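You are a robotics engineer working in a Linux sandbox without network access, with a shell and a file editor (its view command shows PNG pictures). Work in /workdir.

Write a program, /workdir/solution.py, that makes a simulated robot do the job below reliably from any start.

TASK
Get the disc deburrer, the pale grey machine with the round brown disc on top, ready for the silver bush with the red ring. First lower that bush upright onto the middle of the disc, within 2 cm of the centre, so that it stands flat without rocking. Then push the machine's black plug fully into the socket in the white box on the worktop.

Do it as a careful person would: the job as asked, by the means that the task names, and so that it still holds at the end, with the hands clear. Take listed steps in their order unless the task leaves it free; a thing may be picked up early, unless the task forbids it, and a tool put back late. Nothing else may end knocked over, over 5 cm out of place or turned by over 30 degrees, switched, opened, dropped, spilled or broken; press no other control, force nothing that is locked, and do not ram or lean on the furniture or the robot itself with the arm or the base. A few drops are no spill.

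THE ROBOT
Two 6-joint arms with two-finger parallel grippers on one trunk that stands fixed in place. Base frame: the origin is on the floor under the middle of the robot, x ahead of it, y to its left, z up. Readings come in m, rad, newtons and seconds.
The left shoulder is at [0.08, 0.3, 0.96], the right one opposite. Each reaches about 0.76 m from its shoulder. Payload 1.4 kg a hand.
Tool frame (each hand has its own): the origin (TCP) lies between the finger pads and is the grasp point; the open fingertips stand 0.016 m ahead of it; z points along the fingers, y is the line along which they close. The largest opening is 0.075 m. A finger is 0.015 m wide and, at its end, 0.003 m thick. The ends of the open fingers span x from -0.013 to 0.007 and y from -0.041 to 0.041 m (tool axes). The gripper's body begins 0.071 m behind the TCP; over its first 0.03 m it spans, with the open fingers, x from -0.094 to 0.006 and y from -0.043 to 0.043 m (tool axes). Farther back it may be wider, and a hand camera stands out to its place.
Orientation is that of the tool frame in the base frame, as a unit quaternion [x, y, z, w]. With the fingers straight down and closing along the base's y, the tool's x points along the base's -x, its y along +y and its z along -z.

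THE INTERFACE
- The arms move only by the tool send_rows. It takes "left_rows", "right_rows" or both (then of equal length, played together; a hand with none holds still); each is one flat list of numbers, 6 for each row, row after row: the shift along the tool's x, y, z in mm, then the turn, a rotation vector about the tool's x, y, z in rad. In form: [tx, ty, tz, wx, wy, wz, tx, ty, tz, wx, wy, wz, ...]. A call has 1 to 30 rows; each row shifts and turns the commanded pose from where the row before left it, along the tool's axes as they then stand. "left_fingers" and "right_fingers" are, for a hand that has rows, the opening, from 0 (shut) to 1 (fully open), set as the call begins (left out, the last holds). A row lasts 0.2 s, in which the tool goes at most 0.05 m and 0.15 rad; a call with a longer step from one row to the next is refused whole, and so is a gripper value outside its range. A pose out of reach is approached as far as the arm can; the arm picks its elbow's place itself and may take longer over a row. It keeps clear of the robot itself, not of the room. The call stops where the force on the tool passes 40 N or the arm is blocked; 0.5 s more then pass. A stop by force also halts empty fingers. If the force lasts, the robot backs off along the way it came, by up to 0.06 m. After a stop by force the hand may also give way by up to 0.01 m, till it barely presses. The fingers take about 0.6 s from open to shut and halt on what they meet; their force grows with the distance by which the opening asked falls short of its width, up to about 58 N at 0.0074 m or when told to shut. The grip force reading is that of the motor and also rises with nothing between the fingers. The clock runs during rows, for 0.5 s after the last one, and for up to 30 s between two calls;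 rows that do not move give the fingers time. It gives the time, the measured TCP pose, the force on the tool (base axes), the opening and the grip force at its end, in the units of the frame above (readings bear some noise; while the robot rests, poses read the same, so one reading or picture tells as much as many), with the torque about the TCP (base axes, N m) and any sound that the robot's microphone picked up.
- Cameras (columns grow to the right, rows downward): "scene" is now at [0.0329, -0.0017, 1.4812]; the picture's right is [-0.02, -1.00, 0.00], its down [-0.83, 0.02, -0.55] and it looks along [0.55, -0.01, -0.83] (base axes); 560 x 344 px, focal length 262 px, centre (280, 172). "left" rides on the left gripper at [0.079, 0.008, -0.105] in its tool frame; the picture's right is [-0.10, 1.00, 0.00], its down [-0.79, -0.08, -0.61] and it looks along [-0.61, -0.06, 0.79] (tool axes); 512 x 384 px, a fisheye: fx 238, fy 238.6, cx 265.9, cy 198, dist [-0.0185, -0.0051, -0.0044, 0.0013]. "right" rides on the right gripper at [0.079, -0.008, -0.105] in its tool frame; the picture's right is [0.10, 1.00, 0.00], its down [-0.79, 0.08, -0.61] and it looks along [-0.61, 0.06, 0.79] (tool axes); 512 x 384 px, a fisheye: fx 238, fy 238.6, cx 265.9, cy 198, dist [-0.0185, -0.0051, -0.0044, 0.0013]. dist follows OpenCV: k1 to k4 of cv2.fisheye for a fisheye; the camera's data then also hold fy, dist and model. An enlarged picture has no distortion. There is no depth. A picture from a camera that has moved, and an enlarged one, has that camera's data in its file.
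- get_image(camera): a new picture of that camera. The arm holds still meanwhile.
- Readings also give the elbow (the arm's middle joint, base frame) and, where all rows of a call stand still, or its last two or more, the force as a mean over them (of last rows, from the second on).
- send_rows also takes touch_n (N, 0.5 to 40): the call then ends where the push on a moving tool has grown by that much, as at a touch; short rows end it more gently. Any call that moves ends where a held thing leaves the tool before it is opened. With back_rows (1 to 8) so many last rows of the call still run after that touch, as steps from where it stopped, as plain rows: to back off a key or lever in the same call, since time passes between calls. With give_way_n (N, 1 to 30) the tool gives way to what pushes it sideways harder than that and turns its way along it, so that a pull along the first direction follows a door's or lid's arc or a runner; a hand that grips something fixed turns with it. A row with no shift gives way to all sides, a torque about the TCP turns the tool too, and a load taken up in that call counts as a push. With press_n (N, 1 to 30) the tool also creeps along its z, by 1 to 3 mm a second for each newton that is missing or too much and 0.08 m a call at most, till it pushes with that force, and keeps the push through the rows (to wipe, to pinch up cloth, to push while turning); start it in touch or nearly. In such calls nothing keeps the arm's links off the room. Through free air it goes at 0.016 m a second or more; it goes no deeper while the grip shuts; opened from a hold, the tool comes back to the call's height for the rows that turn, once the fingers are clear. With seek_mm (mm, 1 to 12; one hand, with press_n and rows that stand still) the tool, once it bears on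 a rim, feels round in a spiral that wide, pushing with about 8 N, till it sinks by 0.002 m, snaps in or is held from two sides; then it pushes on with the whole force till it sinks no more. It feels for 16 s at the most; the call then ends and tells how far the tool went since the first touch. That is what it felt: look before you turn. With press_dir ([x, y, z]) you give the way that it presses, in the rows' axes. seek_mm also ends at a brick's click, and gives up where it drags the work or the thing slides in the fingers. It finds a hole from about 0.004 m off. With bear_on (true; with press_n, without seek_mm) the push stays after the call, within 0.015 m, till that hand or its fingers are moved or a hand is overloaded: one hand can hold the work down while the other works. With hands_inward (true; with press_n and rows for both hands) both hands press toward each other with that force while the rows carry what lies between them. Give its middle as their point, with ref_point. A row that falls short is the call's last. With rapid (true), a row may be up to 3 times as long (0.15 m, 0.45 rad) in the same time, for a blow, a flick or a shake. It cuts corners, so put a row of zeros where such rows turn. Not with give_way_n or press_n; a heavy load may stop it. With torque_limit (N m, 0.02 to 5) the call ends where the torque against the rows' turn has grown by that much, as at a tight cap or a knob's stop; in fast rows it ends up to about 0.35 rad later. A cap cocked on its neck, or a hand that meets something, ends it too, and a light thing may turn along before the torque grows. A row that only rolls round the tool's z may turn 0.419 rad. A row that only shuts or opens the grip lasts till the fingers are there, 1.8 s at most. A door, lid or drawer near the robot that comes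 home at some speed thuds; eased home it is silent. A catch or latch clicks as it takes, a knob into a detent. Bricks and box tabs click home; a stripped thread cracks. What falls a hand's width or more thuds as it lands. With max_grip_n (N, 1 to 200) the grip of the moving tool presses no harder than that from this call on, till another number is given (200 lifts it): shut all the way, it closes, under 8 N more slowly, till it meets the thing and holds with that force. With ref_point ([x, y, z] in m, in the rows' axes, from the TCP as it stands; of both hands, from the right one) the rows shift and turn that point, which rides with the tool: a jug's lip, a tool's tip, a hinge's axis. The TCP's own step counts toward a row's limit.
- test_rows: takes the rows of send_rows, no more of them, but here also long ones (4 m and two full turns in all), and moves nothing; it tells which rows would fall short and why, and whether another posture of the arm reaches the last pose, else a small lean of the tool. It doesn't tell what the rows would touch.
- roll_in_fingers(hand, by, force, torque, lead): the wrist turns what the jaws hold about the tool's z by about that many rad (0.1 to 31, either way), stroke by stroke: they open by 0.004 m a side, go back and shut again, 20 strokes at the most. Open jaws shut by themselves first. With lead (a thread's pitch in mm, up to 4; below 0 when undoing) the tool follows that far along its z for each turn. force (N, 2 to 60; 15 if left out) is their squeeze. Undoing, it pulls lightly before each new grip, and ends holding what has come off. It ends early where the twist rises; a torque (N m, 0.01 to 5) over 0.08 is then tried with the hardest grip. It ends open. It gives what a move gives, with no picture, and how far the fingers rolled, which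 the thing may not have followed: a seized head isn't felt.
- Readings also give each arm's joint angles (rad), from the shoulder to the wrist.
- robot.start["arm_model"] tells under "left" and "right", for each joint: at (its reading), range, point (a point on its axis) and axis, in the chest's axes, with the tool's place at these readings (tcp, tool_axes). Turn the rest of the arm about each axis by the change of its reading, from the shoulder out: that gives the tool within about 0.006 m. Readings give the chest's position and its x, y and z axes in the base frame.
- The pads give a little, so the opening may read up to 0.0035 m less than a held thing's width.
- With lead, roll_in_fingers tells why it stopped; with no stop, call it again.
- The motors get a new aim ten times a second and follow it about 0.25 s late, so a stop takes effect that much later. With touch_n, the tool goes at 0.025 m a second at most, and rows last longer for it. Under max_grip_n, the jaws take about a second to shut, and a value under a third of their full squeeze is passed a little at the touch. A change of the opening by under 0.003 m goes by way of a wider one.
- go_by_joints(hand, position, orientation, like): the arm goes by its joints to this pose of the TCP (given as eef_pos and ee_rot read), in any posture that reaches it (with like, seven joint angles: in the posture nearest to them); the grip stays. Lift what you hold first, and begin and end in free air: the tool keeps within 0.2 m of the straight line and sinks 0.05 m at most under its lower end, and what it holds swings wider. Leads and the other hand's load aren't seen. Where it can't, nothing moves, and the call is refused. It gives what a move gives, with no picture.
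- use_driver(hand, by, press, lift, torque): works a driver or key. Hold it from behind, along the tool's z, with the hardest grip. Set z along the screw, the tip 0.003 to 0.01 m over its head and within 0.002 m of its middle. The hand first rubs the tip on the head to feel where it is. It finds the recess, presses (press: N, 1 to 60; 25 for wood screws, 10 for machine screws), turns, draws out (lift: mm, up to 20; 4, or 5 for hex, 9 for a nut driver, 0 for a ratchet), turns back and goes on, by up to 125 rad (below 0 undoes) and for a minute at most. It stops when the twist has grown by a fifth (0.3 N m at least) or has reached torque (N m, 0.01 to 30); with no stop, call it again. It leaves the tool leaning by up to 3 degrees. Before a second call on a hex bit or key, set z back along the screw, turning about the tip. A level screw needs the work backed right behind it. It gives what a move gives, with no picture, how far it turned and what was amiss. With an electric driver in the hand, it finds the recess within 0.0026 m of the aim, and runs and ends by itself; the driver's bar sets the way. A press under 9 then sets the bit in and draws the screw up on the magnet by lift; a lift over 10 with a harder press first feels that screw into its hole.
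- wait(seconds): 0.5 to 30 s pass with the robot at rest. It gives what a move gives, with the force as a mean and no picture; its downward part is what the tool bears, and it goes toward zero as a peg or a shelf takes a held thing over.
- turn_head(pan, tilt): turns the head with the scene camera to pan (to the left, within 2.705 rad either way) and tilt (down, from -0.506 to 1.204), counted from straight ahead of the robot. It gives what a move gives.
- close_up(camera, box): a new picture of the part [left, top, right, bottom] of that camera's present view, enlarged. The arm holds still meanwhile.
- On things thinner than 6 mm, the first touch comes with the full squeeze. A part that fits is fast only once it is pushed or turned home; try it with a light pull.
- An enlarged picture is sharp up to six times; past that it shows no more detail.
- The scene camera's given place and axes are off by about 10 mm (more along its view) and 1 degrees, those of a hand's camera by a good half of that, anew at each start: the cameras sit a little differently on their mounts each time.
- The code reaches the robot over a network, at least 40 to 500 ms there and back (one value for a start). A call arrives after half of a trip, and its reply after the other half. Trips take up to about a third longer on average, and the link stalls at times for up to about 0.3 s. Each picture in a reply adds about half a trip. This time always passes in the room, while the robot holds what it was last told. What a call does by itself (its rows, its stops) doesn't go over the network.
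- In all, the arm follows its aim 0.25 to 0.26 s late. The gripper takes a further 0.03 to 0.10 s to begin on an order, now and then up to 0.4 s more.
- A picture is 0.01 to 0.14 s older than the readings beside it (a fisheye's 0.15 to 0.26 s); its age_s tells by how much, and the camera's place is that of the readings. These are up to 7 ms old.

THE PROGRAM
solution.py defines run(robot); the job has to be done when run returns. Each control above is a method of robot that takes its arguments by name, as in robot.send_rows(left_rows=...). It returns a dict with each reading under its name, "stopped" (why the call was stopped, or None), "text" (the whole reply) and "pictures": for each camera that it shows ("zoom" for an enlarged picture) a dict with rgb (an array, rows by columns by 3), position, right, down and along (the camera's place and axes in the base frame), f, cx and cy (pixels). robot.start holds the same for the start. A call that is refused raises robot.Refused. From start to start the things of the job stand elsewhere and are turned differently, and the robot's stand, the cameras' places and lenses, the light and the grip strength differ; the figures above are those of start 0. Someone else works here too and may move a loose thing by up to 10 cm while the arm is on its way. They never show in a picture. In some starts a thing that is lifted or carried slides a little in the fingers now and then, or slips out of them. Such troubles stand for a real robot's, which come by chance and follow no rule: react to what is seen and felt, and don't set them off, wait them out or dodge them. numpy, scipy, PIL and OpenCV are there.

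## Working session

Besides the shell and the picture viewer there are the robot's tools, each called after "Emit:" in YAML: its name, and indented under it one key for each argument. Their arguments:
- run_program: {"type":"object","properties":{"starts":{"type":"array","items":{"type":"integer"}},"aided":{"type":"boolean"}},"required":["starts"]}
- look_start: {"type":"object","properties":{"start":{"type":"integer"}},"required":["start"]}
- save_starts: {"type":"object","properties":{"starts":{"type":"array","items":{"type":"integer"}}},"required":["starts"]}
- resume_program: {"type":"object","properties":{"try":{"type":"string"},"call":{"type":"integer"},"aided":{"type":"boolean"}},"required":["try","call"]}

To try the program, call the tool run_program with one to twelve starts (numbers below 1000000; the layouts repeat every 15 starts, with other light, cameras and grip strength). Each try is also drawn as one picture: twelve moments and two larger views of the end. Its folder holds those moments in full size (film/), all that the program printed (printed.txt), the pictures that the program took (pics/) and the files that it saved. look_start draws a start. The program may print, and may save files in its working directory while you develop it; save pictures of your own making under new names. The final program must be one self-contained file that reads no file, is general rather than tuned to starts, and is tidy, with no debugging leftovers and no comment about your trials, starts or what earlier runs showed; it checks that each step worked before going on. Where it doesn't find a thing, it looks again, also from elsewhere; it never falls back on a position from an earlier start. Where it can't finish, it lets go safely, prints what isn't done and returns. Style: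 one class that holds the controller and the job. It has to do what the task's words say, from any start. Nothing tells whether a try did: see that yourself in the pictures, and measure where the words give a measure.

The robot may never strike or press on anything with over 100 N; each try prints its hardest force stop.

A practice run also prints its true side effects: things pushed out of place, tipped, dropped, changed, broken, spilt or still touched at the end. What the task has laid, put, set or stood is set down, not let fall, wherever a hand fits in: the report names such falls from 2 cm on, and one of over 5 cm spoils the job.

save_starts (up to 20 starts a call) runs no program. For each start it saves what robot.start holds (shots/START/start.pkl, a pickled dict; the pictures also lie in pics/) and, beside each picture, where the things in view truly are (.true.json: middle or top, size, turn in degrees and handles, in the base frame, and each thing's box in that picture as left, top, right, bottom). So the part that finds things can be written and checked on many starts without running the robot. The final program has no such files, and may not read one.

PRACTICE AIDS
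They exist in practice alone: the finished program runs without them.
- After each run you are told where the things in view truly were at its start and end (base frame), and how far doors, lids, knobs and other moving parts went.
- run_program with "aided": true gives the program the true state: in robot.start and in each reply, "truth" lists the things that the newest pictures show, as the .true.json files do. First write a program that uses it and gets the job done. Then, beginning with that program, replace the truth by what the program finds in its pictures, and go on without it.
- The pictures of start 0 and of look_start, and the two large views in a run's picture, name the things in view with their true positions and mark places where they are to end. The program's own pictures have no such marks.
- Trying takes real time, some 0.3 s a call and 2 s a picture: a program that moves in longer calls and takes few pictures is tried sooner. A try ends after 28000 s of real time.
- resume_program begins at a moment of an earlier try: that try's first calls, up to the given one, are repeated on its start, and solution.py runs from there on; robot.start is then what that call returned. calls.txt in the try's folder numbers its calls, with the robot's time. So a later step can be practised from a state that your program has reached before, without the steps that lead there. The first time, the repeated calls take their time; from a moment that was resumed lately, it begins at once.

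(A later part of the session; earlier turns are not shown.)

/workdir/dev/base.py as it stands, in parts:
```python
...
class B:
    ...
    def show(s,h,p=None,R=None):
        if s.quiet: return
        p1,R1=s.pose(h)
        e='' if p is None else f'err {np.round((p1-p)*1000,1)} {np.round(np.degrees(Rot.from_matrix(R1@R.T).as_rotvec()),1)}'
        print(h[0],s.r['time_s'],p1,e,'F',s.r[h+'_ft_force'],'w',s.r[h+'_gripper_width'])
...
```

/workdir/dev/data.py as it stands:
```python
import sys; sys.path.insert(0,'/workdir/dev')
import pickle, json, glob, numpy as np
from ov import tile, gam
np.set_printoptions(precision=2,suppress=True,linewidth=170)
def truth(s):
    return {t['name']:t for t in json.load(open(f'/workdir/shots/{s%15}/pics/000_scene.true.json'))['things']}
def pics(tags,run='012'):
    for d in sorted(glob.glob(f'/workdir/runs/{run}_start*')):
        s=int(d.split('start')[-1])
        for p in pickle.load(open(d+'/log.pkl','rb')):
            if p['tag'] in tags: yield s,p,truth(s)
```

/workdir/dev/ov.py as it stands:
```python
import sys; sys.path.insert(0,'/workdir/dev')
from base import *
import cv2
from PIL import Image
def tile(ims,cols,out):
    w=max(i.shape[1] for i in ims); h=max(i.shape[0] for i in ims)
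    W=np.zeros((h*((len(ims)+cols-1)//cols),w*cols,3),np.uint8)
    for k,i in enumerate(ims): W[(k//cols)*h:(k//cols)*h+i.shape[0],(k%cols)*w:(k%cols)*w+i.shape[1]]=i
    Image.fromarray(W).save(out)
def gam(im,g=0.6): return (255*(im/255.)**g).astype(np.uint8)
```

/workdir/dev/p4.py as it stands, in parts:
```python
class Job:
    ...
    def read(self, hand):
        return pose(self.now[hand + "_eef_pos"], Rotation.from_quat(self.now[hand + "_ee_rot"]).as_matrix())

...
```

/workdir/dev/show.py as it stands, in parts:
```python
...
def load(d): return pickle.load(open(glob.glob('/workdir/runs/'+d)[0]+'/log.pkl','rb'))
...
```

```bash
cd /workdir/dev; cat p5.py p6.py
```

```text
    # ------------------------------------------------------------ the bush (left hand)

    def machine_bearings(self):
        corners = apply(self.machine, grid((-0.08, 0.08), (-0.085, 0.085), (-0.06, 0)))
        return self.bearings("left", self.hand_view("left", corners, 0.02), find_machine, self.machine)

    def bush_in(self, cam, centre, span):
        """The bush where it stands within span of a centre, or None."""
        cam["screens"] = [self.boxes[name] for name in ("case", "bin") if name in self.boxes]
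        found = find_bush(cam, pose(self.surface(centre, span, 0.002)), spread((0.01, 0.01, 0.003), 2))
        return found["pose"] if found["score"] > 0.45 else None

    def bush_from_head(self):
        for side in (0.1, 0, 0.25, -0.15):
            centre = at(self.machine) + [-0.03, side, -0.06]
            bush = self.bush_in(self.head_view(centre, 0.45), centre, 0.2)
            if bush is not None:
                return bush

    def bush_at_hand(self, expected, span, degrees):
        """The bush as the left camera sees it, near an expected pose, or None."""
        cam = self.hand_view("left", apply(expected, np.outer((0, 0.057), Z)), 0.025 + span)
        offsets, turns = np.linspace(-span, span, 13), np.radians(np.linspace(-degrees, degrees, 7))
        neck = moved(expected @ pose(NECK * Z), grid(offsets, offsets, offsets)[:, None], np.outer(turns, self.where("left")[:3, 1]))
        found = find_bush(cam, (neck @ pose(-NECK * Z)).reshape(-1, 4, 4), spread(0.006, 3))
        return found["pose"] if found["score"] > 0.45 else None

    def plan_bush(self, bush):
        """The hand's pose on the bush's neck from which it also reaches the disc."""
        azimuth, lean = np.arange(-80, 51, 5)[:, None], np.arange(35, 81, 5)
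        grips, ends = [hand_pose(at(P) + NECK * Z, azimuth, lean) @ pose(-0.003 * Z) for P in (bush, self.machine)]
        cost = self.strain("left", grips, 0.045, 0.12) + self.strain("left", ends, 0.045).min(0)
        cost += (azimuth / 250) ** 2 + (lean / 200) ** 2
        self.say('plan bush', np.round(cost.min(), 2), azimuth[cost.argmin() // len(lean)], lean[cost.argmin() % len(lean)], loud=True)
        return grips.reshape(-1, 4, 4)[cost.argmin()]

    def take_bush(self, bush):
        """Grip the bush by its neck. Tells whether the fingers hold it."""
        grip = self.plan_bush(bush)
        high = max(0.05, self.table + 0.17 - grip[2, 3])
        self.go("left", moved(grip, high * Z), opening=0.045)
        for rise, span in ((0.035, 0.012), (0, 0.008)):
            self.go("left", moved(grip, rise * Z), speed=0.08)
            self.settle("left", moved(grip, rise * Z), 0.002, 4)
            self.tag = 'rise %g' % rise
            seen = self.bush_at_hand(bush, span, 3)
            if seen is None:
                return False
            shift = apply(seen, NECK * Z) - apply(bush, NECK * Z)
            self.say('bush shift', _mm(shift), 'tilt %.1f' % tilt(seen), self.true(BUSH))
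            bush, grip = moved(bush, shift), moved(grip, shift)
        self.settle("left", grip)
        self.bush_held = inv(self.where("left")) @ bush
        return 0.019 < self.fingers("left", 0) < 0.037

    def set_bush(self):
        """Carry the held bush over the machine and lower it onto the middle of the disc."""
        here = self.where("left")
        bush, self.force["left"] = here @ self.bush_held, BUSH_WEIGHT
        if not self.go("left", moved(here, (self.machine[2, 3] + 0.03 - bush[2, 3]) * Z), speed=0.1):
            return False
        turns = np.arange(-100, 101, 5)
        for gap in (0.025, 0.012):
            self.tag = 'held %g' % gap
            bush = self.bush_at_hand(self.where("left") @ self.bush_held, 0.01, 20)
            if bush is None:
                return False
            self.say('in hand', _mm(twist(self.where('left') @ self.bush_held, bush)), self.width('left'), self.true(BUSH))
            self.bush_held = inv(self.where("left")) @ bush
            ends = pose(at(self.machine), about(Z, turns) @ axes(levelled(bush))) @ inv(self.bush_held)
            end = ends[np.argmin(self.strain("left", ends, FULL) + (turns / 300) ** 2)]
            if not self.go("left", moved(end, 0.03 * Z), speed=0.1):
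                return False
            self.settle("left", moved(end, gap * Z), 0.003, 3)
            self.machine_bearings()
            turns = np.zeros(1)
        self.settle("left", moved(end, 0.004 * Z), 0.002, 4)
        self.say('low', self.true(BUSH), self.now['left_ft_force'])
        self.exert("left", -0.5, speed=0.03)
        for _ in range(4):
            before = self.where("left")[2, 3]
            self.say('down', _mm(twist(end, self.where('left'))), self.now['left_ft_force'])
            if not self.glide("left", [moved(self.aim["left"], -0.005 * Z)], 0.02):
                return False
            if before - self.where("left")[2, 3] < 0.001 and before < end[2, 3] + 0.004:
                break
        self.force["left"] = 0.0
        self.tag = 'down'; self.bush_at_hand(self.where("left") @ self.bush_held, 0.01, 20); self.say('down', self.true(BUSH))
        self.fingers("left", FULL)
        return True

    def let_go(self, hand, opening, rise):
        """Open the fingers and lift them clear."""
        self.fingers(hand, opening)
        self.go(hand, moved(self.where(hand), rise * Z - 0.015 * unit(self.where(hand)[:3, 2] * [1, 1, 0])), speed=0.08)

    def stand_bush(self):
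        self.calibrate("left", 1)
        for _ in range(6):
            self.go("left", hand_pose(at(self.machine) + [-0.18, 0.2, 0.1], -20, 45))
            self.tag = 'first'
            self.machine_bearings()
            bush = self.bush_from_head()
            if bush is None:
                raise RuntimeError("the bush is not to be seen")
            self.say('bush from head', _mm(at(bush) - at(self.machine)), self.true(BUSH), loud=True)
            if norm(at(bush) - at(self.machine)) < 0.012 and tilt(bush) < 8:
                self.boxes["bush"] = (bush @ pose(0.029 * Z), (0.018, 0.018, 0.029))
                return
            if self.take_bush(bush) and self.set_bush():
                self.go("left", self.where("left") @ pose(-0.05 * Z), speed=0.08)
            else:
                self.say('failed', self.width('left'), self.true(BUSH), loud=True)
                self.let_go("left", 0.045, 0.11)
        raise RuntimeError("the bush does not stand on the middle of the disc")

    # ------------------------------------------------------------ the plug (right hand)

    def socket_bearings(self, margin=0.012):
        corners = apply(self.socket, grid((-0.042, 0.042), (-0.042, 0.042), [0]))
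        cam = self.hand_view("right", corners, margin)
        cam["screens"] = [(self.plug, (0.02, 0.022, 0.014))]
        if self.bearings("right", cam, find_socket, self.socket):
            self.white["right"] = self.plate_colour(cam)
            return True
        return False

    def plate_colour(self, cam):
        uv = project(cam, apply(self.socket, 0.033 * about(Z, np.arange(12) * 30) @ X))
        return np.median(sample(cam["rgb"], uv), 0)

    def plug_in(self, cam, name, poses, sigma, trust):
        """Take the plug's pose from a picture. Tells whether it shows."""
        cam["screens"] = [self.boxes["socket"], self.boxes["case"]]
        found = find_plug(cam, poses, self.white[name], sigma, self.plug, trust)
        if found["score"]:
            P = found["pose"]
            self.say('plug %s %.2f %.2f w%.0f' % (self.tag, found['score'], found['plain'], found['worth']), _mm(apply(P, -0.0103 * Z) - at(self.socket)), 'yaw %.0f tilt %.0f' % (heading(P[:3, 0]), tilt(P)), self.true())
        if found["score"] < 0.55 or found["worth"] < 8:
            return False
        self.plug = found["pose"]
        return True

    def plug_from_head(self):
        """Search all that the cord reaches, with the hand aside."""
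        self.go("right", hand_pose(at(self.socket) + [-0.08, -0.15, 0.12], 45, 45))
        self.tag = 'aside'
        self.socket_bearings(0.05)
        centre = at(self.socket) + [0.07, 0, 0]
        cam = self.head_view(centre, 0.3)
        self.white["scene"], self.plug = self.plate_colour(cam), pose(centre)
        places = self.surface(centre, 0.11, 0.004)
        places = places[places[:, 2] < self.socket[2, 3] + 0.001]
        for lean in (0, 45):
            self.tag = 'head'
            poses = resting(places, leanings(lean, 15)[:, None] @ about(Z, np.arange(0, 180, 15)))
            if self.plug_in(cam, "scene", poses, spread((0.005, 0.005, 0.002), 8), 0):
                self.tag = 'head2'
                if self.plug_near(self.head_view(at(self.plug), 0.15), "scene", 0.016, 1):
                    return
        raise RuntimeError("the plug is not to be seen")

    def plug_near(self, cam, name, span, trust):
        poses = resting(self.surface(at(self.plug), span, 0.004), leanings(45, 15)[:, None] @ about(Z, np.arange(0, 180, 15)))
        poses = np.concatenate([poses, self.seat(0, np.arange(0, 0.02, 0.002))])
        return self.plug_in(cam, name, poses, spread((0.005, 0.005, 0.002), 8), trust)

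    def plug_at_hand(self, span):
        self.socket_bearings()
        return self.plug_near(self.hand_view("right", at(self.plug), 0.035 + span), "right", span, 3)

    def plug_in_fingers(self, span, degrees, trust):
        """Find how the plug lies in the fingers. Gripped flat on its sides, it can only swing."""
        here, held, flat = self.where("right"), self.plug_held, self.width("right") < 0.0363
        swings = np.radians(np.arange(-degrees, degrees + 1, 5 if flat else 10))
        others, offsets = [0] if flat else swings, np.arange(-span, span + 0.001, 0.003)
        if flat:
            held = moved(held, 0, np.cross(held[:3, 0], Y) * np.sign(held[1, 0]))
        poses = moved(held, grid(offsets, np.array([-0.002, 0, 0.002]) - held[1, 3], offsets)[:, None], grid(others, swings, others))
        sigma = np.kron(np.eye(2), axes(here)) * spread(0.004, (0.7, 6, 0.7) if flat else 6)
        self.plug = here @ held
        cam = self.hand_view("right", at(self.plug) - 0.005 * Z, 0.045)
        if not self.plug_in(cam, "right", here @ poses.reshape(-1, 4, 4), sigma, trust):
            return False
        self.plug_held = inv(here) @ self.plug
        self.say('held', _mm(at(self.plug_held)), 'axis', _mm(self.plug_held[1, :3]), self.width('right'))
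        return True

    def stand(self, exit):
        """The plug's pose on the worktop behind the socket, with the cord leaving at this heading."""
        return self.socket @ pose([0.088, -0.015, self.table - self.socket[2, 3] + PINS], about(Z, 90 + exit))

    def prospects(self, held):
        """For ways of holding the plug: the cost of the best next step, and its heading then (NaN: into the socket)."""
        exits, azimuths, leans = np.arange(-140, 151, 5), np.arange(-60, 111, 5), np.arange(10, 76, 5)
        fingers = inv(held)[:, :3, 2]
        lean = np.degrees(np.arctan2(norm(fingers[:, :2], axis=1), -fingers[:, 2]))[:, None]
        azimuth = (heading(fingers)[:, None] + np.r_[0, exits] + 90 + 180) % 360 - 180
        places = np.array([at(self.seat(0, 0.006)), at(self.stand(0))]) + 0.003 * Z
        costs = self.strain("right", hand_pose(places[:, None, None], azimuths[:, None], leans) @ pose(-GRIP), 0.055, 0.01)
        costs[0] += ((leans - 33) / 35) ** 2
        i, j = np.round((azimuth + 60) / 5).astype(int) + 1, np.round((lean - 10) / 5).astype(int) + 1
        costs = np.pad(costs, ((0, 0), (1, 1), (1, 1)), constant_values=99)
        cost = costs[np.r_[0, np.ones_like(exits)], i.clip(0, len(azimuths) + 1), j.clip(0, len(leans) + 1)]
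        cost[:, 1:] += np.interp(np.abs(exits - 18), (0, 30, 60, 90, 120, 200), (2, 2.1, 2.5, 3.5, 4.8, 6))
        return cost.min(1), np.r_[np.nan, exits][cost.argmin(1)]

    def plan_plug(self, tried):
        """Choose how to grip the plug: flat on its sides, over a diagonal, or by a corner beside the cord."""
        azimuth, lean, roll = grid(np.arange(-50, 101, 5), np.arange(15, 66, 5), np.arange(-30, 31, 10)).T
        hands = hand_pose(at(self.plug) + 0.003 * self.plug[:3, 2], azimuth, lean, roll)
        closing = hands[:, :3, 1] @ axes(self.plug)
        angle = np.abs(heading(np.abs(closing)))[:, None]
        costs = [0, 0.4, 0.7] + ((angle - [0, 42, 90]) / [25, 20, 14]) ** 2 + (closing[:, 2:] / 0.25) ** 2
        kind = costs.argmin(1)
        line = unit(closing * np.array([X, X + Y, Y])[kind]) @ axes(self.plug).T
        plugs = moved(self.plug, 0, np.cross(line, hands[:, :3, 1]))
        back = np.cross(line, self.plug[:3, 2])
        back *= -np.sign((back * hands[:, :3, 2]).sum(1, keepdims=True))
        hands = moved(hands, 0.018 * back * (kind == 2)[:, None]) @ pose(-GRIP)
        opening = np.array([0.058, 0.068, 0.056])[kind]
        future, exits = self.prospects(inv(hands) @ plugs)
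        cost = costs.min(1) + future + (roll / 40) ** 2
        for before in tried:
            cost += 0.5 * np.exp(-(norm(twist(before, hands) / spread(0.02, 20), axis=1)) ** 2)
        use = np.argsort(cost)[:1500]
        strain = self.strain("right", hands[use], opening[use], 0.01)
        best = use[np.argmin(cost[use] + strain)]
        self.say('plan', 'ADB'[kind[best]], 'e %.0f' % heading(-self.plug[:3, 1]), azimuth[best], lean[best], roll[best], 'cost %.2f future %.2f strain %.2f' % (costs[best].min(), future[best], strain[np.argmin(cost[use] + strain)]), 'next', exits[best], loud=True)
        self.plug_held = inv(hands[best]) @ plugs[best]
        return hands[best], opening[best]

    def take_plug(self, tried):
        """Grip and lift the plug. Tells whether it is seen in the fingers."""
        for _ in range(3):
            planned = self.plug
            grip, opening = self.plan_plug(tried)
            here = self.where("right")
            above = self.reachable("right", moved(grip, 0.05 * Z))
            self.go("right", self.reachable("right", moved(here, max(0, above[2, 3] - here[2, 3]) * Z)), above, opening=opening)
            self.settle("right", above, (0.003, 0.003, 0.006), 2)
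            self.tag = 'hover'
            if not self.plug_at_hand(0.024):
                return False
            if norm(twist(planned, self.plug) / spread(0.012, 10)) < 1:
                break
        tried.append(grip)
        grip = moved(grip, at(self.plug) - at(planned))
        self.settle("right", self.reachable("right", moved(grip, 0.025 * Z)), (0.002, 0.002, 0.006), 3)
        self.settle("right", grip, 0.002, 4)
        self.say('at', self.true()); self.snap(self.hand_view("right", at(self.plug), 0.05), 'at')
        width = self.fingers("right", 0)
        self.say('width', width, self.true(), loud=True)
        if not 0.03 < width < 0.058:
            return False
        self.tag = 'lifted'
        if self.go("right", self.reachable("right", moved(grip, 0.03 * Z)), speed=0.06):
            self.plug_in_fingers(0.009, 40, 3)
        return self.holds_plug()

    def holds_plug(self):
        return 0.03 < self.width("right") < 0.058

    def holding(self, plug):
        """The hand's pose that gives the held plug this pose, or as nearly as the arm can."""
        return self.reachable("right", plug @ inv(self.plug_held), apply(self.plug_held, -PINS * Z))

    def aloft(self, plug):
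        """A pose of the plug above this one, where the cord hangs free of the socket's box and is not yet taut."""
        plug = moved(plug, (self.socket[2, 3] + PINS + 0.035 - plug[2, 3]) * Z)
        cord = apply(plug, -0.033 * Y) - apply(self.machine, CORD_ROOT)
        return moved(plug, -unit(cord) * max(0, norm(cord) - CORD))

    def seat(self, exit, depth=0.0):
        """The plug's pose on the middle of the socket, with the cord leaving at this heading and the pins so deep."""
        return self.socket @ pose(np.multiply.outer(PINS - depth, Z), about(Z, 90 + exit))

    def pins(self):
        """Where the plug's pins end, from the middle of the socket."""
        return apply(inv(self.socket) @ self.plug, -PINS * Z)

    def entered(self, depth):
        return norm(self.pins()[:2]) < 0.006 and self.pins()[2] < -depth and tilt(self.plug) < 12

    def hold_at(self, goal, within, tries):
        """Bring the held plug's pins to a pose."""
        self.settle("right", self.holding(goal), within, tries, apply(self.plug_held, -PINS * Z))

    def sight(self, span, degrees):
        return self.holds_plug() and self.socket_bearings() and self.plug_in_fingers(span, degrees, 5)

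    def carry_plug(self, goal, gap, high):
        start = self.where("right") @ self.plug_held
        way = twist(start, goal)
        path = [self.aloft(moved(start, move * way[:3], spin * way[3:])) for move, spin in ((0, 0), (0.3, 0.7), (1, 1))]
        self.go("right", *[self.holding(P) for P in path * high + [moved(goal, (gap + 0.006) * Z)]], speed=0.1)
        if self.holds_plug():
            self.hold_at(moved(goal, gap * Z), (0.003, 0.003, 0.005), 3)

    def put_plug(self):
        """Put the held plug into the socket, or if the hand cannot turn it that far, stand it down better turned."""
        exit = self.prospects(self.plug_held[None])[1][0]
        self.say('put', exit, loud=True)
        over_socket = bool(np.isnan(exit))
        if over_socket:
            self.carry_plug(self.seat(0), 0.008, True)
            self.tag = 'over'
            if self.sight(0.006, 20) and self.insert(self.seat(0)):
                return
            exit = 0
        if self.holds_plug():
            self.carry_plug(self.stand(exit), 0.014, over_socket)
            self.tag = 'turned'
            self.sight(0.006, 20)
            self.hold_at(moved(self.stand(exit), 0.002 * Z), (0.004, 0.004, 0.003), 3)
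            self.exert("right", -1.5, speed=0.03)
            self.say('stand', self.true(), loud=True)

    def insert(self, goal):
        """Feel for the holes, each time allowing for where the pins came down before. Tells whether they are in."""
        allowance = -0.001 * X
        for _ in range(5):
            self.hold_at(moved(goal, allowance + 0.004 * Z), (0.0015, 0.0015, 0.003), 4)
            self.tag = 'aim'
            if not self.sight(0.003, 10):
                return False
            self.hold_at(moved(goal, allowance + 0.002 * Z), (0.001, 0.0008, 0.003), 5)
            self.say('aimed', _mm(apply(self.where('right') @ self.plug_held, -PINS * Z) - at(self.socket)), self.true(), loud=True)
            self.glide("right", [moved(self.aim["right"], -0.005 * Z)], 0.02)
            self.exert("right", -9, speed=0.05)
            self.ease("right")
            self.tag = 'pushed'
            if not self.sight(0.003, 10):
                return False
            self.say('pushed', _mm(self.pins()), self.true(), loud=True)
            tips, eye = apply(self.plug, -PINS * Z), at(self.where("right") @ self.mount["right"])
            landed = eye + (tips - eye) * (self.socket[2, 3] - eye[2]) / (tips - eye)[2] - at(self.socket)
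            if self.entered(0.002) and landed @ unit(tips - eye) < -0.005:
                self.exert("right", -17, speed=0.05)
                self.ease("right")
                return True
            allowance = np.clip(allowance - 0.7 * landed, -0.006, 0.006)
            self.exert("right", 0)
            self.glide("right", [moved(self.aim["right"], 0.006 * Z)], 0.03)
        return False

    def press_home(self):
        """Push on the plug's back with the shut fingertips."""
        tip, top = np.array([0.005, 0, 0.016]), apply(self.plug, 0.012 * Z)
        azimuth, lean = grid(np.arange(-20, 41, 5), np.arange(10, 60, 5)).T
        poses = hand_pose(np.r_[at(self.socket)[:2], top[2]], azimuth, lean) @ pose(-tip)
        goal = poses[np.argmin(self.strain("right", poses, 0.0) + (lean / 70) ** 2)]
        self.go("right", moved(goal, 0.025 * Z), speed=0.08, opening=0)
        self.settle("right", moved(goal, 0.01 * Z), (0.003, 0.003, 0.005), 2, tip)
        self.socket_bearings()
        self.settle("right", moved(goal, 0.003 * Z), (0.0015, 0.0015, 0.004), 4, tip)
        self.glide("right", [moved(self.aim["right"], -0.006 * Z)], 0.03)
        if self.exert("right", -8) and self.exert("right", -15):
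            aim = self.aim["right"]
            way = unit(at(self.loaded("right", aim, self.joints("right"), -Z)) - at(aim))
            for creep in (0.055, 0.075):
                if self.snapped or not self.send("right", [self.aim["right"]] * 12, press_n=30, press_dir=list(way @ axes(aim))):
                    break
                self.aim["right"] = moved(aim, creep * way)
                self.say('pressed', self.now['right_ft_force'], _mm(apply(self.where('right'), tip) - at(self.socket)), self.true(), loud=True)
        self.force["right"], clear = 0.0, self.reachable("right", moved(goal, 0.045 * Z) @ pose(0 * Z, about(-Y, 10)))
        if not self.go("right", clear, speed=0.2):
            self.go("right", clear)
        self.aim["right"] = self.read("right")

    def step_back(self):
        """Let go of the plug, rise clear of it and see where it is."""
        self.fingers("right", 0.068)
        self.say('open', self.true(), loud=True)
        self.force["right"], here = 0.0, self.where("right")
        high = moved(here, max(0.01, self.socket[2, 3] + 0.075 - here[2, 3]) * Z)
        view = hand_pose(at(self.socket) + [0, 0, 0.085], 10, 30)
        self.go("right", self.reachable("right", high), self.reachable("right", view), speed=0.1)
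        self.tag = 'left'
        if not self.plug_at_hand(0.032):
            self.plug_from_head()

    def plug_up(self):
        self.raise_hand("right")
        self.calibrate("right", -1)
        self.plug_from_head()
        tried = []
        for _ in range(8):
            if self.entered(0.006):
                self.press_home()
            elif self.take_plug(tried):
                self.put_plug()
            self.step_back()
            if self.entered(0.015) and self.snapped:
                self.say('DONE', _mm(self.pins()), self.true(), loud=True)
                return
        raise RuntimeError("the plug is not in its socket")
```

```bash
cd /workdir/dev; cat devtail.py; echo ------; cat t_gen.py; echo ------; cat exp5.py exp4.py exp3.py; echo -----; cat show.py; ls ../runs | tail -30
```

```text
# ================= dev only
import pickle as _pk, time as _tm
np.set_printoptions(precision=1, suppress=True, linewidth=170)
_LOG = []
BUSH = 'red-ringed short bush'
_PICS = []
def _mm(t): return np.round(t * [1000, 1000, 1000, 57.3, 57.3, 57.3][:len(t)], 1)
_camera = camera
def camera(p):
    c = _camera(p); c['raw'] = p['rgb']; return c
_fit = fit
def _logged(name):
    f = globals()[name]
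    def g(cam, *a, **k):
        r = f(cam, *a, **k)
        if not any(cam['raw'] is p for p in _PICS): _PICS.append(cam['raw'])
        _LOG.append(dict(fn=name, pic=[cam['raw'] is p for p in _PICS].index(True), cam={k: cam[k] for k in ('pose', 'f', 'centre', 'screens')},
                         args=[x if not (isinstance(x, np.ndarray) and x.size > 200000) else None for x in a], kw=k, out=r, t=_JOB[0].now['time_s'], truth=_JOB[0].now.get('truth'), tag=_JOB[0].tag))
        return r
    globals()[name] = g
for _n in ('find_socket', 'find_machine', 'find_bush', 'find_plug', 'find_held_plug'):
    if _n in globals(): _logged(_n)
_JOB = [None]
class Dev(Job):
    tag = ''
    def __init__(s, robot):
        _JOB[0] = s; s.lines = []; s.moves = []; super().__init__(robot)
    def say(s, *a, loud=False):
        line = '%3d %5.1f ' % (s.robot.n, s.now['time_s']) + ' '.join(str(x) for x in a)
        s.lines.append(line)
        if loud: print(line)
    def send(s, hand, aims, opening=None, **o):
        ok = super().send(hand, aims, opening, **o)
        s.moves.append((hand, s.aim[hand], s.read(hand), s.where(hand), s.joints(hand), s.now[hand + '_ft_force'], s.width(hand), s.now['time_s']))
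        if not ok or 'hear' in s.now['text'] or 'sound' in s.now['text']: s.say('SEND', hand, ok, str(s.now['stopped'])[:85], [l[:90] for l in s.now['text'].split('\n') if 'reach' in l or 'sound' in l or 'hear' in l], loud=True)
        return ok
    def settle(s, hand, goal, *a, **k):
        n = len(s.moves); ok = super().settle(hand, goal, *a, **k)
        s.say('settle', hand, ok, len(s.moves) - n, _mm(twist(goal, s.where(hand))), 'lead', _mm(twist(s.read(hand), s.aim[hand])))
        return ok
    def bearings(s, hand, cam, finder, known):
        b = s.where(hand); ok = super().bearings(hand, cam, finder, known)
        s.say('bearings', hand, ok, '%.2f %.2f' % (_LOG[-1]['out']['score'], _LOG[-1]['out']['shown']), _mm(twist(b, s.where(hand))))
        return ok
    def true(s, name='disc deburrer plug'):
        T = {t['name']: t for t in s.now.get('truth', [])}
        if name in T:
            ref = s.T0['socket' if 'plug' in name else 'abrasive disc']['centre']; t = T[name]
            return 'TRUE %s yaw %s tilt %s' % (np.round((np.array(t['centre']) - [ref[0], ref[1], 0.909 if 'plug' in name else 0.87]) * 1000), t.get('yaw'), t.get('tilt'))
        return ''
    def close_up(s, name, low, high, size):
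        low, high = np.clip(low, 0, size - 20), np.clip(high, 20, size)
        r = s.robot.close_up(camera=name, box=[int(v) for v in np.r_[low, np.maximum(high, low + 20)]])
        if 'truth' in r: s.now['truth'] = r['truth']
        return camera(r['pictures']['zoom'])
    def snap(s, cam, tag):
        _PICS.append(cam['raw']); _LOG.append(dict(fn='snap', pic=len(_PICS) - 1, cam={k: cam[k] for k in ('pose', 'f', 'centre', 'screens')}, args=[], kw={}, out=None, t=s.now['time_s'], truth=s.now.get('truth'), tag=tag))
    def dump(s):
        state = {k: v for k, v in s.__dict__.items() if k not in ('robot', 'now')}
        _pk.dump(dict(log=_LOG, pics=_PICS, state=state), open('log.pkl', 'wb'))
        open('lines.txt', 'w').write('\n'.join(s.lines) + '\n')
import copy as _cp
class _Counted:
    def __init__(s, robot): s.r = robot; s.n = 0; s.start = robot.start; s.Refused = robot.Refused; s.shots = {}
    def __getattr__(s, name):
        f = getattr(s.r, name)
        def g(**k):
            if _JOB[0] is not None:
                s.shots[s.n] = _cp.deepcopy({k: v for k, v in _JOB[0].__dict__.items() if k not in ('robot', 'now', 'lines', 'moves', 'wide', 'fisheye')})
            s.n += 1
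            return f(**k)
        return g
def run(robot):
    robot = _Counted(robot)
    if 'RESUME' in globals():
        old = _pk.load(open('/workdir/runs/%s/log.pkl' % RESUME[0], 'rb'))
        job = Dev.__new__(Dev); job.__dict__.update(old['state']); job.__dict__.update(old['state'].get('shots', {}).get(RESUME[1], {}))
        job.robot, job.now, job.lines, job.moves = robot, dict(old['state'].get('last', {}), **robot.start), [], []; _JOB[0] = job; job.shots = None; job.last = None
        robot.n = RESUME[1]
    else:
        job = Dev(robot)
        job.T0 = {t['name']: t for t in robot.start.get('truth', [])}
    try:
        main(job)
    finally:
        job.shots = robot.shots; job.last = {k: v for k, v in job.now.items() if k != 'pictures'}
        job.dump()
------
exec(open('/workdir/dev/show.py').read().split("if __name__")[0])
exec(open('/workdir/dev/p4.py').read())
lay=[(75,30,-91),(73,-13,-99),(109,7,-55),(94,12,-65),(89,9,-1),(81,-19,141),(95,7,64),(72,-16,-78),(85,-5,137),(103,2,-117),(92,-35,24),(109,26,122),(114,11,6),(106,-4,-87),(87,-32,193)]
def layout(k):
    d={1:'028_start5',5:'028_start5',13:'024_start13',8:'028_start8',10:'028_start8',14:'028_start8',9:'028_start9'}.get(k,'028_start11')
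    job=Job.__new__(Job); job.__dict__.update(load(d)['state']); x,y,e=lay[k]
    job.plug=job.socket@pose([x/1000,y/1000,-0.0078],about(Z,90+e)); job.boxes['bush']=(job.machine@pose(0.029*Z),(0.018,0.018,0.029))
    return job,e
if __name__=='__main__':
  for k in map(int,sys.argv[1:]):
    job,e=layout(k); print('layout',k,lay[k],'socket',np.round(at(job.socket),2))
    for al in (0,35,48,58,90,-35,-48,-58,-90):
        if abs(e-al-13)>150 or al*e<0: continue
        kind=0 if al==0 else 2 if abs(al)==90 else 1
        leans=np.arange(-30,71,5); op=[0.052,0.066,0.054][kind]
        G_=hand_pose(0.003*Z,-90-al,leans); G_=moved(G_,0.014*(kind==2)*-(about(Z,-90-al)@X))@pose(-0.003*Z)
        seat=job.socket@pose((PINS-0.004)*Z,about(Z,90))@G_
        sl=np.minimum(job.slack('right',seat),job.slack('right',moved(seat,0.012*Z))); gp=clearance(moved(seat,-0.008*Z),op,job.boxes.values())
        okS=(sl>0.02)&(gp>0)
        rolls=np.arange(-40,41,5); yaws=np.arange(-20,21,10)*(kind!=1); yaws=np.unique(yaws)
        ax=about(Z,-90-al)@X
        M=pose(0*Z,about(Z,yaws)[:,None]@about(ax,rolls))
        H=job.plug@M[:,:,None]@G_
        sl=np.minimum(job.slack('right',H),job.slack('right',moved(H,0.01*Z))); gp=clearance(H,op,job.boxes.values())
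        ok=(sl>0.02)&(gp>0); mis=np.hypot(yaws[:,None],rolls)[:,:,None]+0*ok
        best=np.where(ok,mis,99).min((0,1))
        print('  a%4d '%al,' '.join(('%2d'%b if b<99 else ' .')+('*' if s else ' ') for b,s in zip(best,okS)))
  print('  lean  ',' '.join('%-3d'%l for l in leans))
------
PUSH=(-8,-14,-18,-21,-24,-27,-30)
def main(job):
    job.survey(); job.plug_up()
RESUME=('018_start4',66)
def main(job):
    h='right'
    job.exert(h,0,speed=0.1); job.go(h,moved(job.where(h),0.04*Z)); job.fingers(h,FULL)
    S=at(job.socket)
    job.go(h,hand_pose(S+[-0.0,-0.03,0.07],75,55)); job.snap(job.hand_view(h,S+[0.02,0,0.01],0.055),'side'); job.say(job.true(),loud=True)
    job.go(h,hand_pose(S+[-0.0,-0.05,0.035],75,60)); job.snap(job.hand_view(h,S+[0.02,0,0.01],0.055),'side')
    job.go(h,hand_pose(S+[-0.08,-0.15,0.12],45,45)); job.snap(job.head_view(S+0.03*X,0.2),'head')
def main(job):
    h='right'
    job.survey(); job.raise_hand(h); job.calibrate(h,-1)
    job.plug_from_head()
    if not job.take_plug([]): job.say('not taken',loud=True); return
    c,e=job.prospects(job.plug_held[None]); job.say('prospects',c,e,loud=True)
    goal=job.socket@pose(PINS*Z,about(Z,90+e[0]))
    if not job.bring_plug(goal,0.003): job.say('lost',loud=True); return
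    job.say('pins',_mm(job.pins()),job.true(),loud=True)
    job.dump()
    for f in (-2,-4,-7,-10,-15,-20,-25):
        ok=job.exert(h,f,speed=0.04)
        job.say(f,ok,'pins',_mm(job.pins()),'tilt %.1f'%tilt(job.where(h)@job.plug_held),job.now['right_ft_force'],job.true(),loud=True)
        if not ok: break
    job.snap(job.hand_view(h,at(job.socket)+0.02*Z,0.05),'pushed')
    job.exert(h,0); job.fingers(h,0.07); job.say(job.true(),loud=True)
    job.snap(job.hand_view(h,at(job.socket)+0.02*Z,0.05),'open')
-----
# show.py run_dir [fn substr] [first:last] : tiles the logged fits
exec(open('/workdir/dev/dv.py').read())
import glob
SH=dict(find_socket='socket_outline',find_machine='machine_outline',find_bush='bush_outline',find_plug='plug_outline',find_held_plug='held_outline')
def load(d): return pickle.load(open(glob.glob('/workdir/runs/'+d)[0]+'/log.pkl','rb'))
def camof(L,e):
    c=e['cam']; R=axes(c['pose'])
    cam=camera(dict(rgb=L['pics'][e['pic']],right=R[:,0],down=R[:,1],along=R[:,2],position=at(c['pose']),f=c['f'],cx=c['centre'][0],cy=c['centre'][1])); cam['screens']=c['screens']; return cam
def picture(L,k,size=360,marks=True):
    rgb=L['pics'][k]; im=gam(rgb,0.7).copy(); txt=''
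    for e in L['log']:
        if e['pic']!=k: continue
        o=e['out']; o=o[0][0] if isinstance(o,tuple) else o
        txt=txt or '%d t%.0f %s'%(k,e['t'],e['tag'])
        if o and o['pose'] is not None:
            txt+=' %s%.2f'%(e['fn'][5],o['score'])
            _,uv,_,_,_,w,_=seen_as(camof(L,e),globals()[SH[e['fn']]],o['pose'])
            for q in uv[w>0]*marks: cv2.circle(im,tuple(int(round(x*16)) for x in q),16,(0,255,0) if e['fn'] in('find_socket','find_machine') else (255,0,255),-1,cv2.LINE_AA,4)
    if rgb.shape[0]!=344: im=im[::-1,::-1]
    im=cv2.resize(im,None,fx=size/im.shape[1],fy=size/im.shape[1],interpolation=cv2.INTER_AREA).copy()
    cv2.putText(im,txt,(3,14),0,0.45,(0,0,0),3); cv2.putText(im,txt,(3,14),0,0.45,(255,255,0),1)
    return im
if __name__=='__main__':
    ims=[]; size=int(sys.argv[1])
    for spec in sys.argv[2:]:
        d,_,sel=spec.partition('@'); L=load(d); ks=list(range(len(L['pics'])))
        if sel: ks=eval('ks[%s]'%sel) if ':' in sel else [ks[int(i)] for i in sel.split(',')]
        ims+=[picture(L,k,size) for k in ks]
    tile(ims,max(1,min(len(ims),1300//size)),'/workdir/dev/t.png')
017_start10
017_start4
017_start8
018_start4
019_start4
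020_start4
021_start4
022_start12
022_start25
022_start6
023_start12
024_start12
024_start13
024_start6
025_start6
026_start13
027_start13
028_start11
028_start5
028_start8
028_start9
029_start11
030_start5
030_start8
031_start11
031_start44
031_start5
032_start5
032_start8
033_start10
```

View /workdir/start0/pics/000_scene.png

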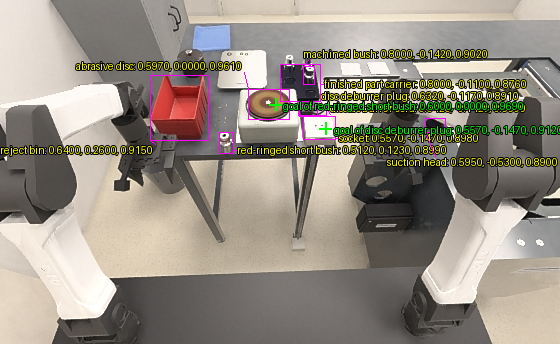

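```bash
cd /workdir/dev; cat dv.py; python3 - <<'E'
exec(open('/workdir/dev/show.py').read().split("if __name__")[0])
L=load('024_start12')
print(len(L['pics']))
E
cat ../runs/024_start12/lines.txt | cut -c1-190; python3 show.py 320 '024_start12@4:20'
```

```text
import pickle, sys, time
exec(open('/workdir/dev/p1.py').read()); exec(open('/workdir/dev/p2.py').read()); exec(open('/workdir/dev/p3.py').read())
from ov import tile, gam
from data import truth, pics
np.set_printoptions(precision=2,suppress=True,linewidth=170)
def crop(rgb,cam,c,items,ppm=2.4,n=220,flip=False,g=0.7):
    u=project(cam,c); k=ppm*1000/scale(cam,c)
    M=np.array([[k,0,0],[0,k,0]],float)*(-1 if flip else 1); M[:,2]=n/2-M[:,:2]@u
    im=gam(cv2.warpAffine(rgb,M,(n,n),flags=cv2.INTER_CUBIC),g)
    for shape,P,col in items:
        _,uv,_,_,_,w,_=seen_as(cam,shape,P)
        for q in uv[w>0]@M[:,:2].T+M[:,2]:
            cv2.circle(im,tuple(int(round(x*16)) for x in q),10,col,-1,cv2.LINE_AA,4)
    return im
def yaw(P): return np.degrees(np.arctan2(P[1,0],P[0,0]))
def tune(keys,items,shape,sigma,rounds=3,step=0.0008,reach=0.0015,steps={},**kw):
    """items: [cam,P]"""
    def ev(keep=False):
        tot=0
        for it in items:
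            f=fit(it[0],shape,it[1],sigma,reach,prior=it[2] if len(it)>2 else None,**kw); tot+=f['score']
            if keep: it[1]=f['pose']
        return tot/len(items)
    best=ev(True)
    for r in range(rounds):
        for k in keys:
            for d in(1,-1):
                d*=steps.get(k,step)/2**r; mv=False
                while True:
                    G[k]+=d; s=ev()
                    if s>best+3e-4: best=ev(True); mv=True
                    else: G[k]-=d; break
                if mv: break
        print('%.3f'%best,{k:round(G[k]*1000,2) for k in keys},flush=True)
25
 10  11.5 bearings right True 0.64 1.00 [-12.7  -2.3  -7.9   1.1   0.8   1.3]
 11  11.5 plug head 0.74 0.83 w28 [111.5   9.7 -16.6] yaw 96 tilt 4 TRUE [114.  11. -18.] yaw 96.0 tilt 0
 12  11.5 plug head2 0.65 0.87 w23 [111.5   9.9 -16.4] yaw 96 tilt 5 TRUE [114.  11. -18.] yaw 96.0 tilt 0
 12  11.5 plan A e 6 10 45 0 cost 0.05 future 0.25 strain 0.57 next 0
 16  22.2 settle right True 3 [ 1.1  0.4  0.5 -0.1 -0.2 -0.3] lead [-1.2  1.8 11.5  0.8 -1.   0.2]
 17  22.2 bearings right True 0.87 0.56 [  3.3 -10.4  -4.5  -1.7   0.4   0.2]
 18  22.2 plug hover 0.78 0.83 w24 [112.3   8.4 -17. ] yaw 95 tilt 1 TRUE [114.  11. -18.] yaw 96.0 tilt 0
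 21  28.3 settle right False 3 [-0.6  0.3  3.1  0.3 -0.2 -0.1] lead [ 1.8  2.7  5.1  0.8 -0.9  0.2]
 24  32.3 settle right True 3 [-1.5 -0.2 -1.   0.1  0.6  0. ] lead [-0.3 -0.1 10.2 -0.  -0.9  0.1]
 24  32.3 at TRUE [114.  11. -18.] yaw 96.0 tilt 0
 26  34.2 width 0.0354 TRUE [114.  11. -17.] yaw 100.0 tilt 1
 28  36.5 plug lifted 0.80 0.69 w21 [99.   5.3 30.7] yaw 100 tilt 2 TRUE [97.  8. 32.] yaw 100.0 tilt 2
 28  36.5 held [ 1.   0.1 11.4] axis [1000.     2.1   -4.8] 0.0354
 28  36.5 put 0
 30  42.1 settle right True 1 [-0.2 -0.4 -0.4 -0.3  0.1 -0. ] lead [-6.5  0.7  8.2  0.4 -0.2  0. ]
 31  42.1 bearings right True 0.72 1.00 [ 1.6  1.4 -0.2 -0.3  0.1 -0.1]
 32  42.1 plug over 0.85 0.87 w30 [-0.   0.8 29. ] yaw 88 tilt 1 TRUE [ 1.  1. 30.] yaw 89.0 tilt 1
 32  42.1 held [ 1.5 -0.   9.9] axis [1000.     5.    -6.1] 0.0354
 34  45.9 settle right True 2 [-0.8  0.5  1.5  0.1 -0.3 -0.3] lead [-3.7 -0.1  5.9  0.3 -0.   0.5]
 35  45.9 bearings right True 0.68 0.84 [ 0.   0.7  0.1 -0.1  0.1  0. ]
 36  45.9 plug aim 0.85 0.86 w30 [-2.1  1.  26.5] yaw 88 tilt 0 TRUE [-2.  1. 28.] yaw 89.0 tilt 0
 36  45.9 held [ 1.8 -0.3  9.7] axis [1000.     4.3   -6.3] 0.0354
 40  51.6 settle right True 4 [-0.6 -0.5  1.   0.1 -0.   0. ] lead [-2.3  0.7  1.8 -0.1  0.5  0.7]
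 40  51.6 aimed [-1.6 -0.5  3. ] TRUE [-1.  1. 26.] yaw 89.0 tilt 0
 44  57.4 bearings right True 0.65 0.84 [ 0.4 -0.4  1.8 -0.  -0.1 -0.1]
 45  57.4 plug pushed 0.86 0.72 w25 [-2.5 -0.6 20.4] yaw 89 tilt 0 TRUE [-2. -1. 21.] yaw 89.0 tilt 0
 45  57.4 held [ 1.5  0.1 10.2] axis [1000.     5.7   -4.9] 0.0354
 45  57.4 pushed [-2.6 -0.8 -0.5] TRUE [-2. -1. 21.] yaw 89.0 tilt 0
 48  62.0 settle right True 1 [-0.6  0.2  1.9 -0.1 -0.1 -0.1] lead [-2.5  0.5 -0.3 -0.1  0.7  0.3]
 49  62.0 bearings right True 0.79 0.70 [-0.2 -0.3 -0.6 -0.1  0.1 -0. ]
 50  62.0 plug aim 0.86 0.82 w29 [ 0.4  0.5 26.5] yaw 89 tilt 0 TRUE [ 1.  1. 27.] yaw 89.0 tilt 0
 50  62.0 held [1.7 0.2 9.8] axis [1000.     4.4   -4.7] 0.0354
 52  65.5 settle right True 2 [ 0.5  0.1  2.  -0.1 -0.3 -0.1] lead [-3.2  0.2 -5.5  0.1  1.1  0.6]
 52  65.5 aimed [2.3 0.5 4. ] TRUE [ 2.  1. 26.] yaw 89.0 tilt 0
 56  71.4 bearings right True 0.53 1.00 [ 0.2  0.8  0.7 -0.  -0.1  0. ]
 57  71.4 plug pushed 0.87 0.66 w22 [ 0.3  0.2 14. ] yaw 89 tilt 1 TRUE [ 0.  0. 15.] yaw 89.0 tilt 1
 57  71.4 held [1.4 0.3 9.9] axis [1000.     4.4   -4.9] 0.0354
 57  71.4 pushed [ 0.1  0.1 -6.9] TRUE [ 0.  0. 15.] yaw 89.0 tilt 1
 60  81.0 open TRUE [0. 0. 9.] yaw 90.0 tilt 2
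 62  83.7 bearings right True 0.74 0.44 [-1.1  2.4  1.5  0.4  0.1  0.1]
 63  83.7 plug left 0.79 0.73 w24 [-2.  -0.1  9. ] yaw 89 tilt 3 TRUE [0. 0. 9.] yaw 90.0 tilt 2
 65  88.9 settle right True 1 [ 0.4  0.   1.  -0.2 -0.3  0.1] lead [ 0.8 -1.3  7.1  0.5 -0.8  0.1]
 66  88.9 bearings right True 0.75 0.36 [-0.6 -0.4 -0.4 -0.   0.2 -0.1]
 67  90.7 settle right True 1 [ 1.3 -0.3  1.4 -0.1 -0.2 -0.1] lead [-0.5 -1.   5.7  0.6 -0.6  0.2]
 69  93.7 -8 tip [ 0.5  1.6 30. ] lag 45 [7.9, 2.0, 8.7] TRUE [0. 0. 9.] yaw 90.0 tilt 2
 70  95.1 -14 tip [-0.6 -0.5 26.8] lag 78 [-4.6, -2.1, 10.6] TRUE [0. 0. 8.] yaw 90.0 tilt 1
 71  96.4 -18 tip [-0.6 -0.6 23.9] lag 100 [-3.9, -1.6, 17.4] TRUE [0. 0. 7.] yaw 90.0 tilt 1
 72  97.7 -21 tip [-1.5 -0.7 20.1] lag 114 [-3.0, -0.9, 22.0] TRUE [0. 0. 7.] yaw 90.0 tilt 1
 73  99.0 SEND right True None ['heard: snap']
 73  99.0 -24 tip [-1.5 -0.9 13.6] lag 127 [-3.2, -0.3, 23.1] TRUE [0. 0. 3.] yaw 90.0 tilt 0
 75 103.1 open TRUE [0. 0. 3.] yaw 90.0 tilt 0
 77 105.2 bearings right True 0.78 0.43 [ 0.7 -2.1  0.2 -0.1  0.  -0.2]
 78 105.2 plug left 0.80 0.72 w24 [-2.4 -0.7  4. ] yaw 90 tilt 5 TRUE [0. 0. 3.] yaw 90.0 tilt 0
 78 105.2 DONE [ -3.9  -0.4 -16.9] TRUE [0. 0. 3.] yaw 90.0 tilt 0
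```

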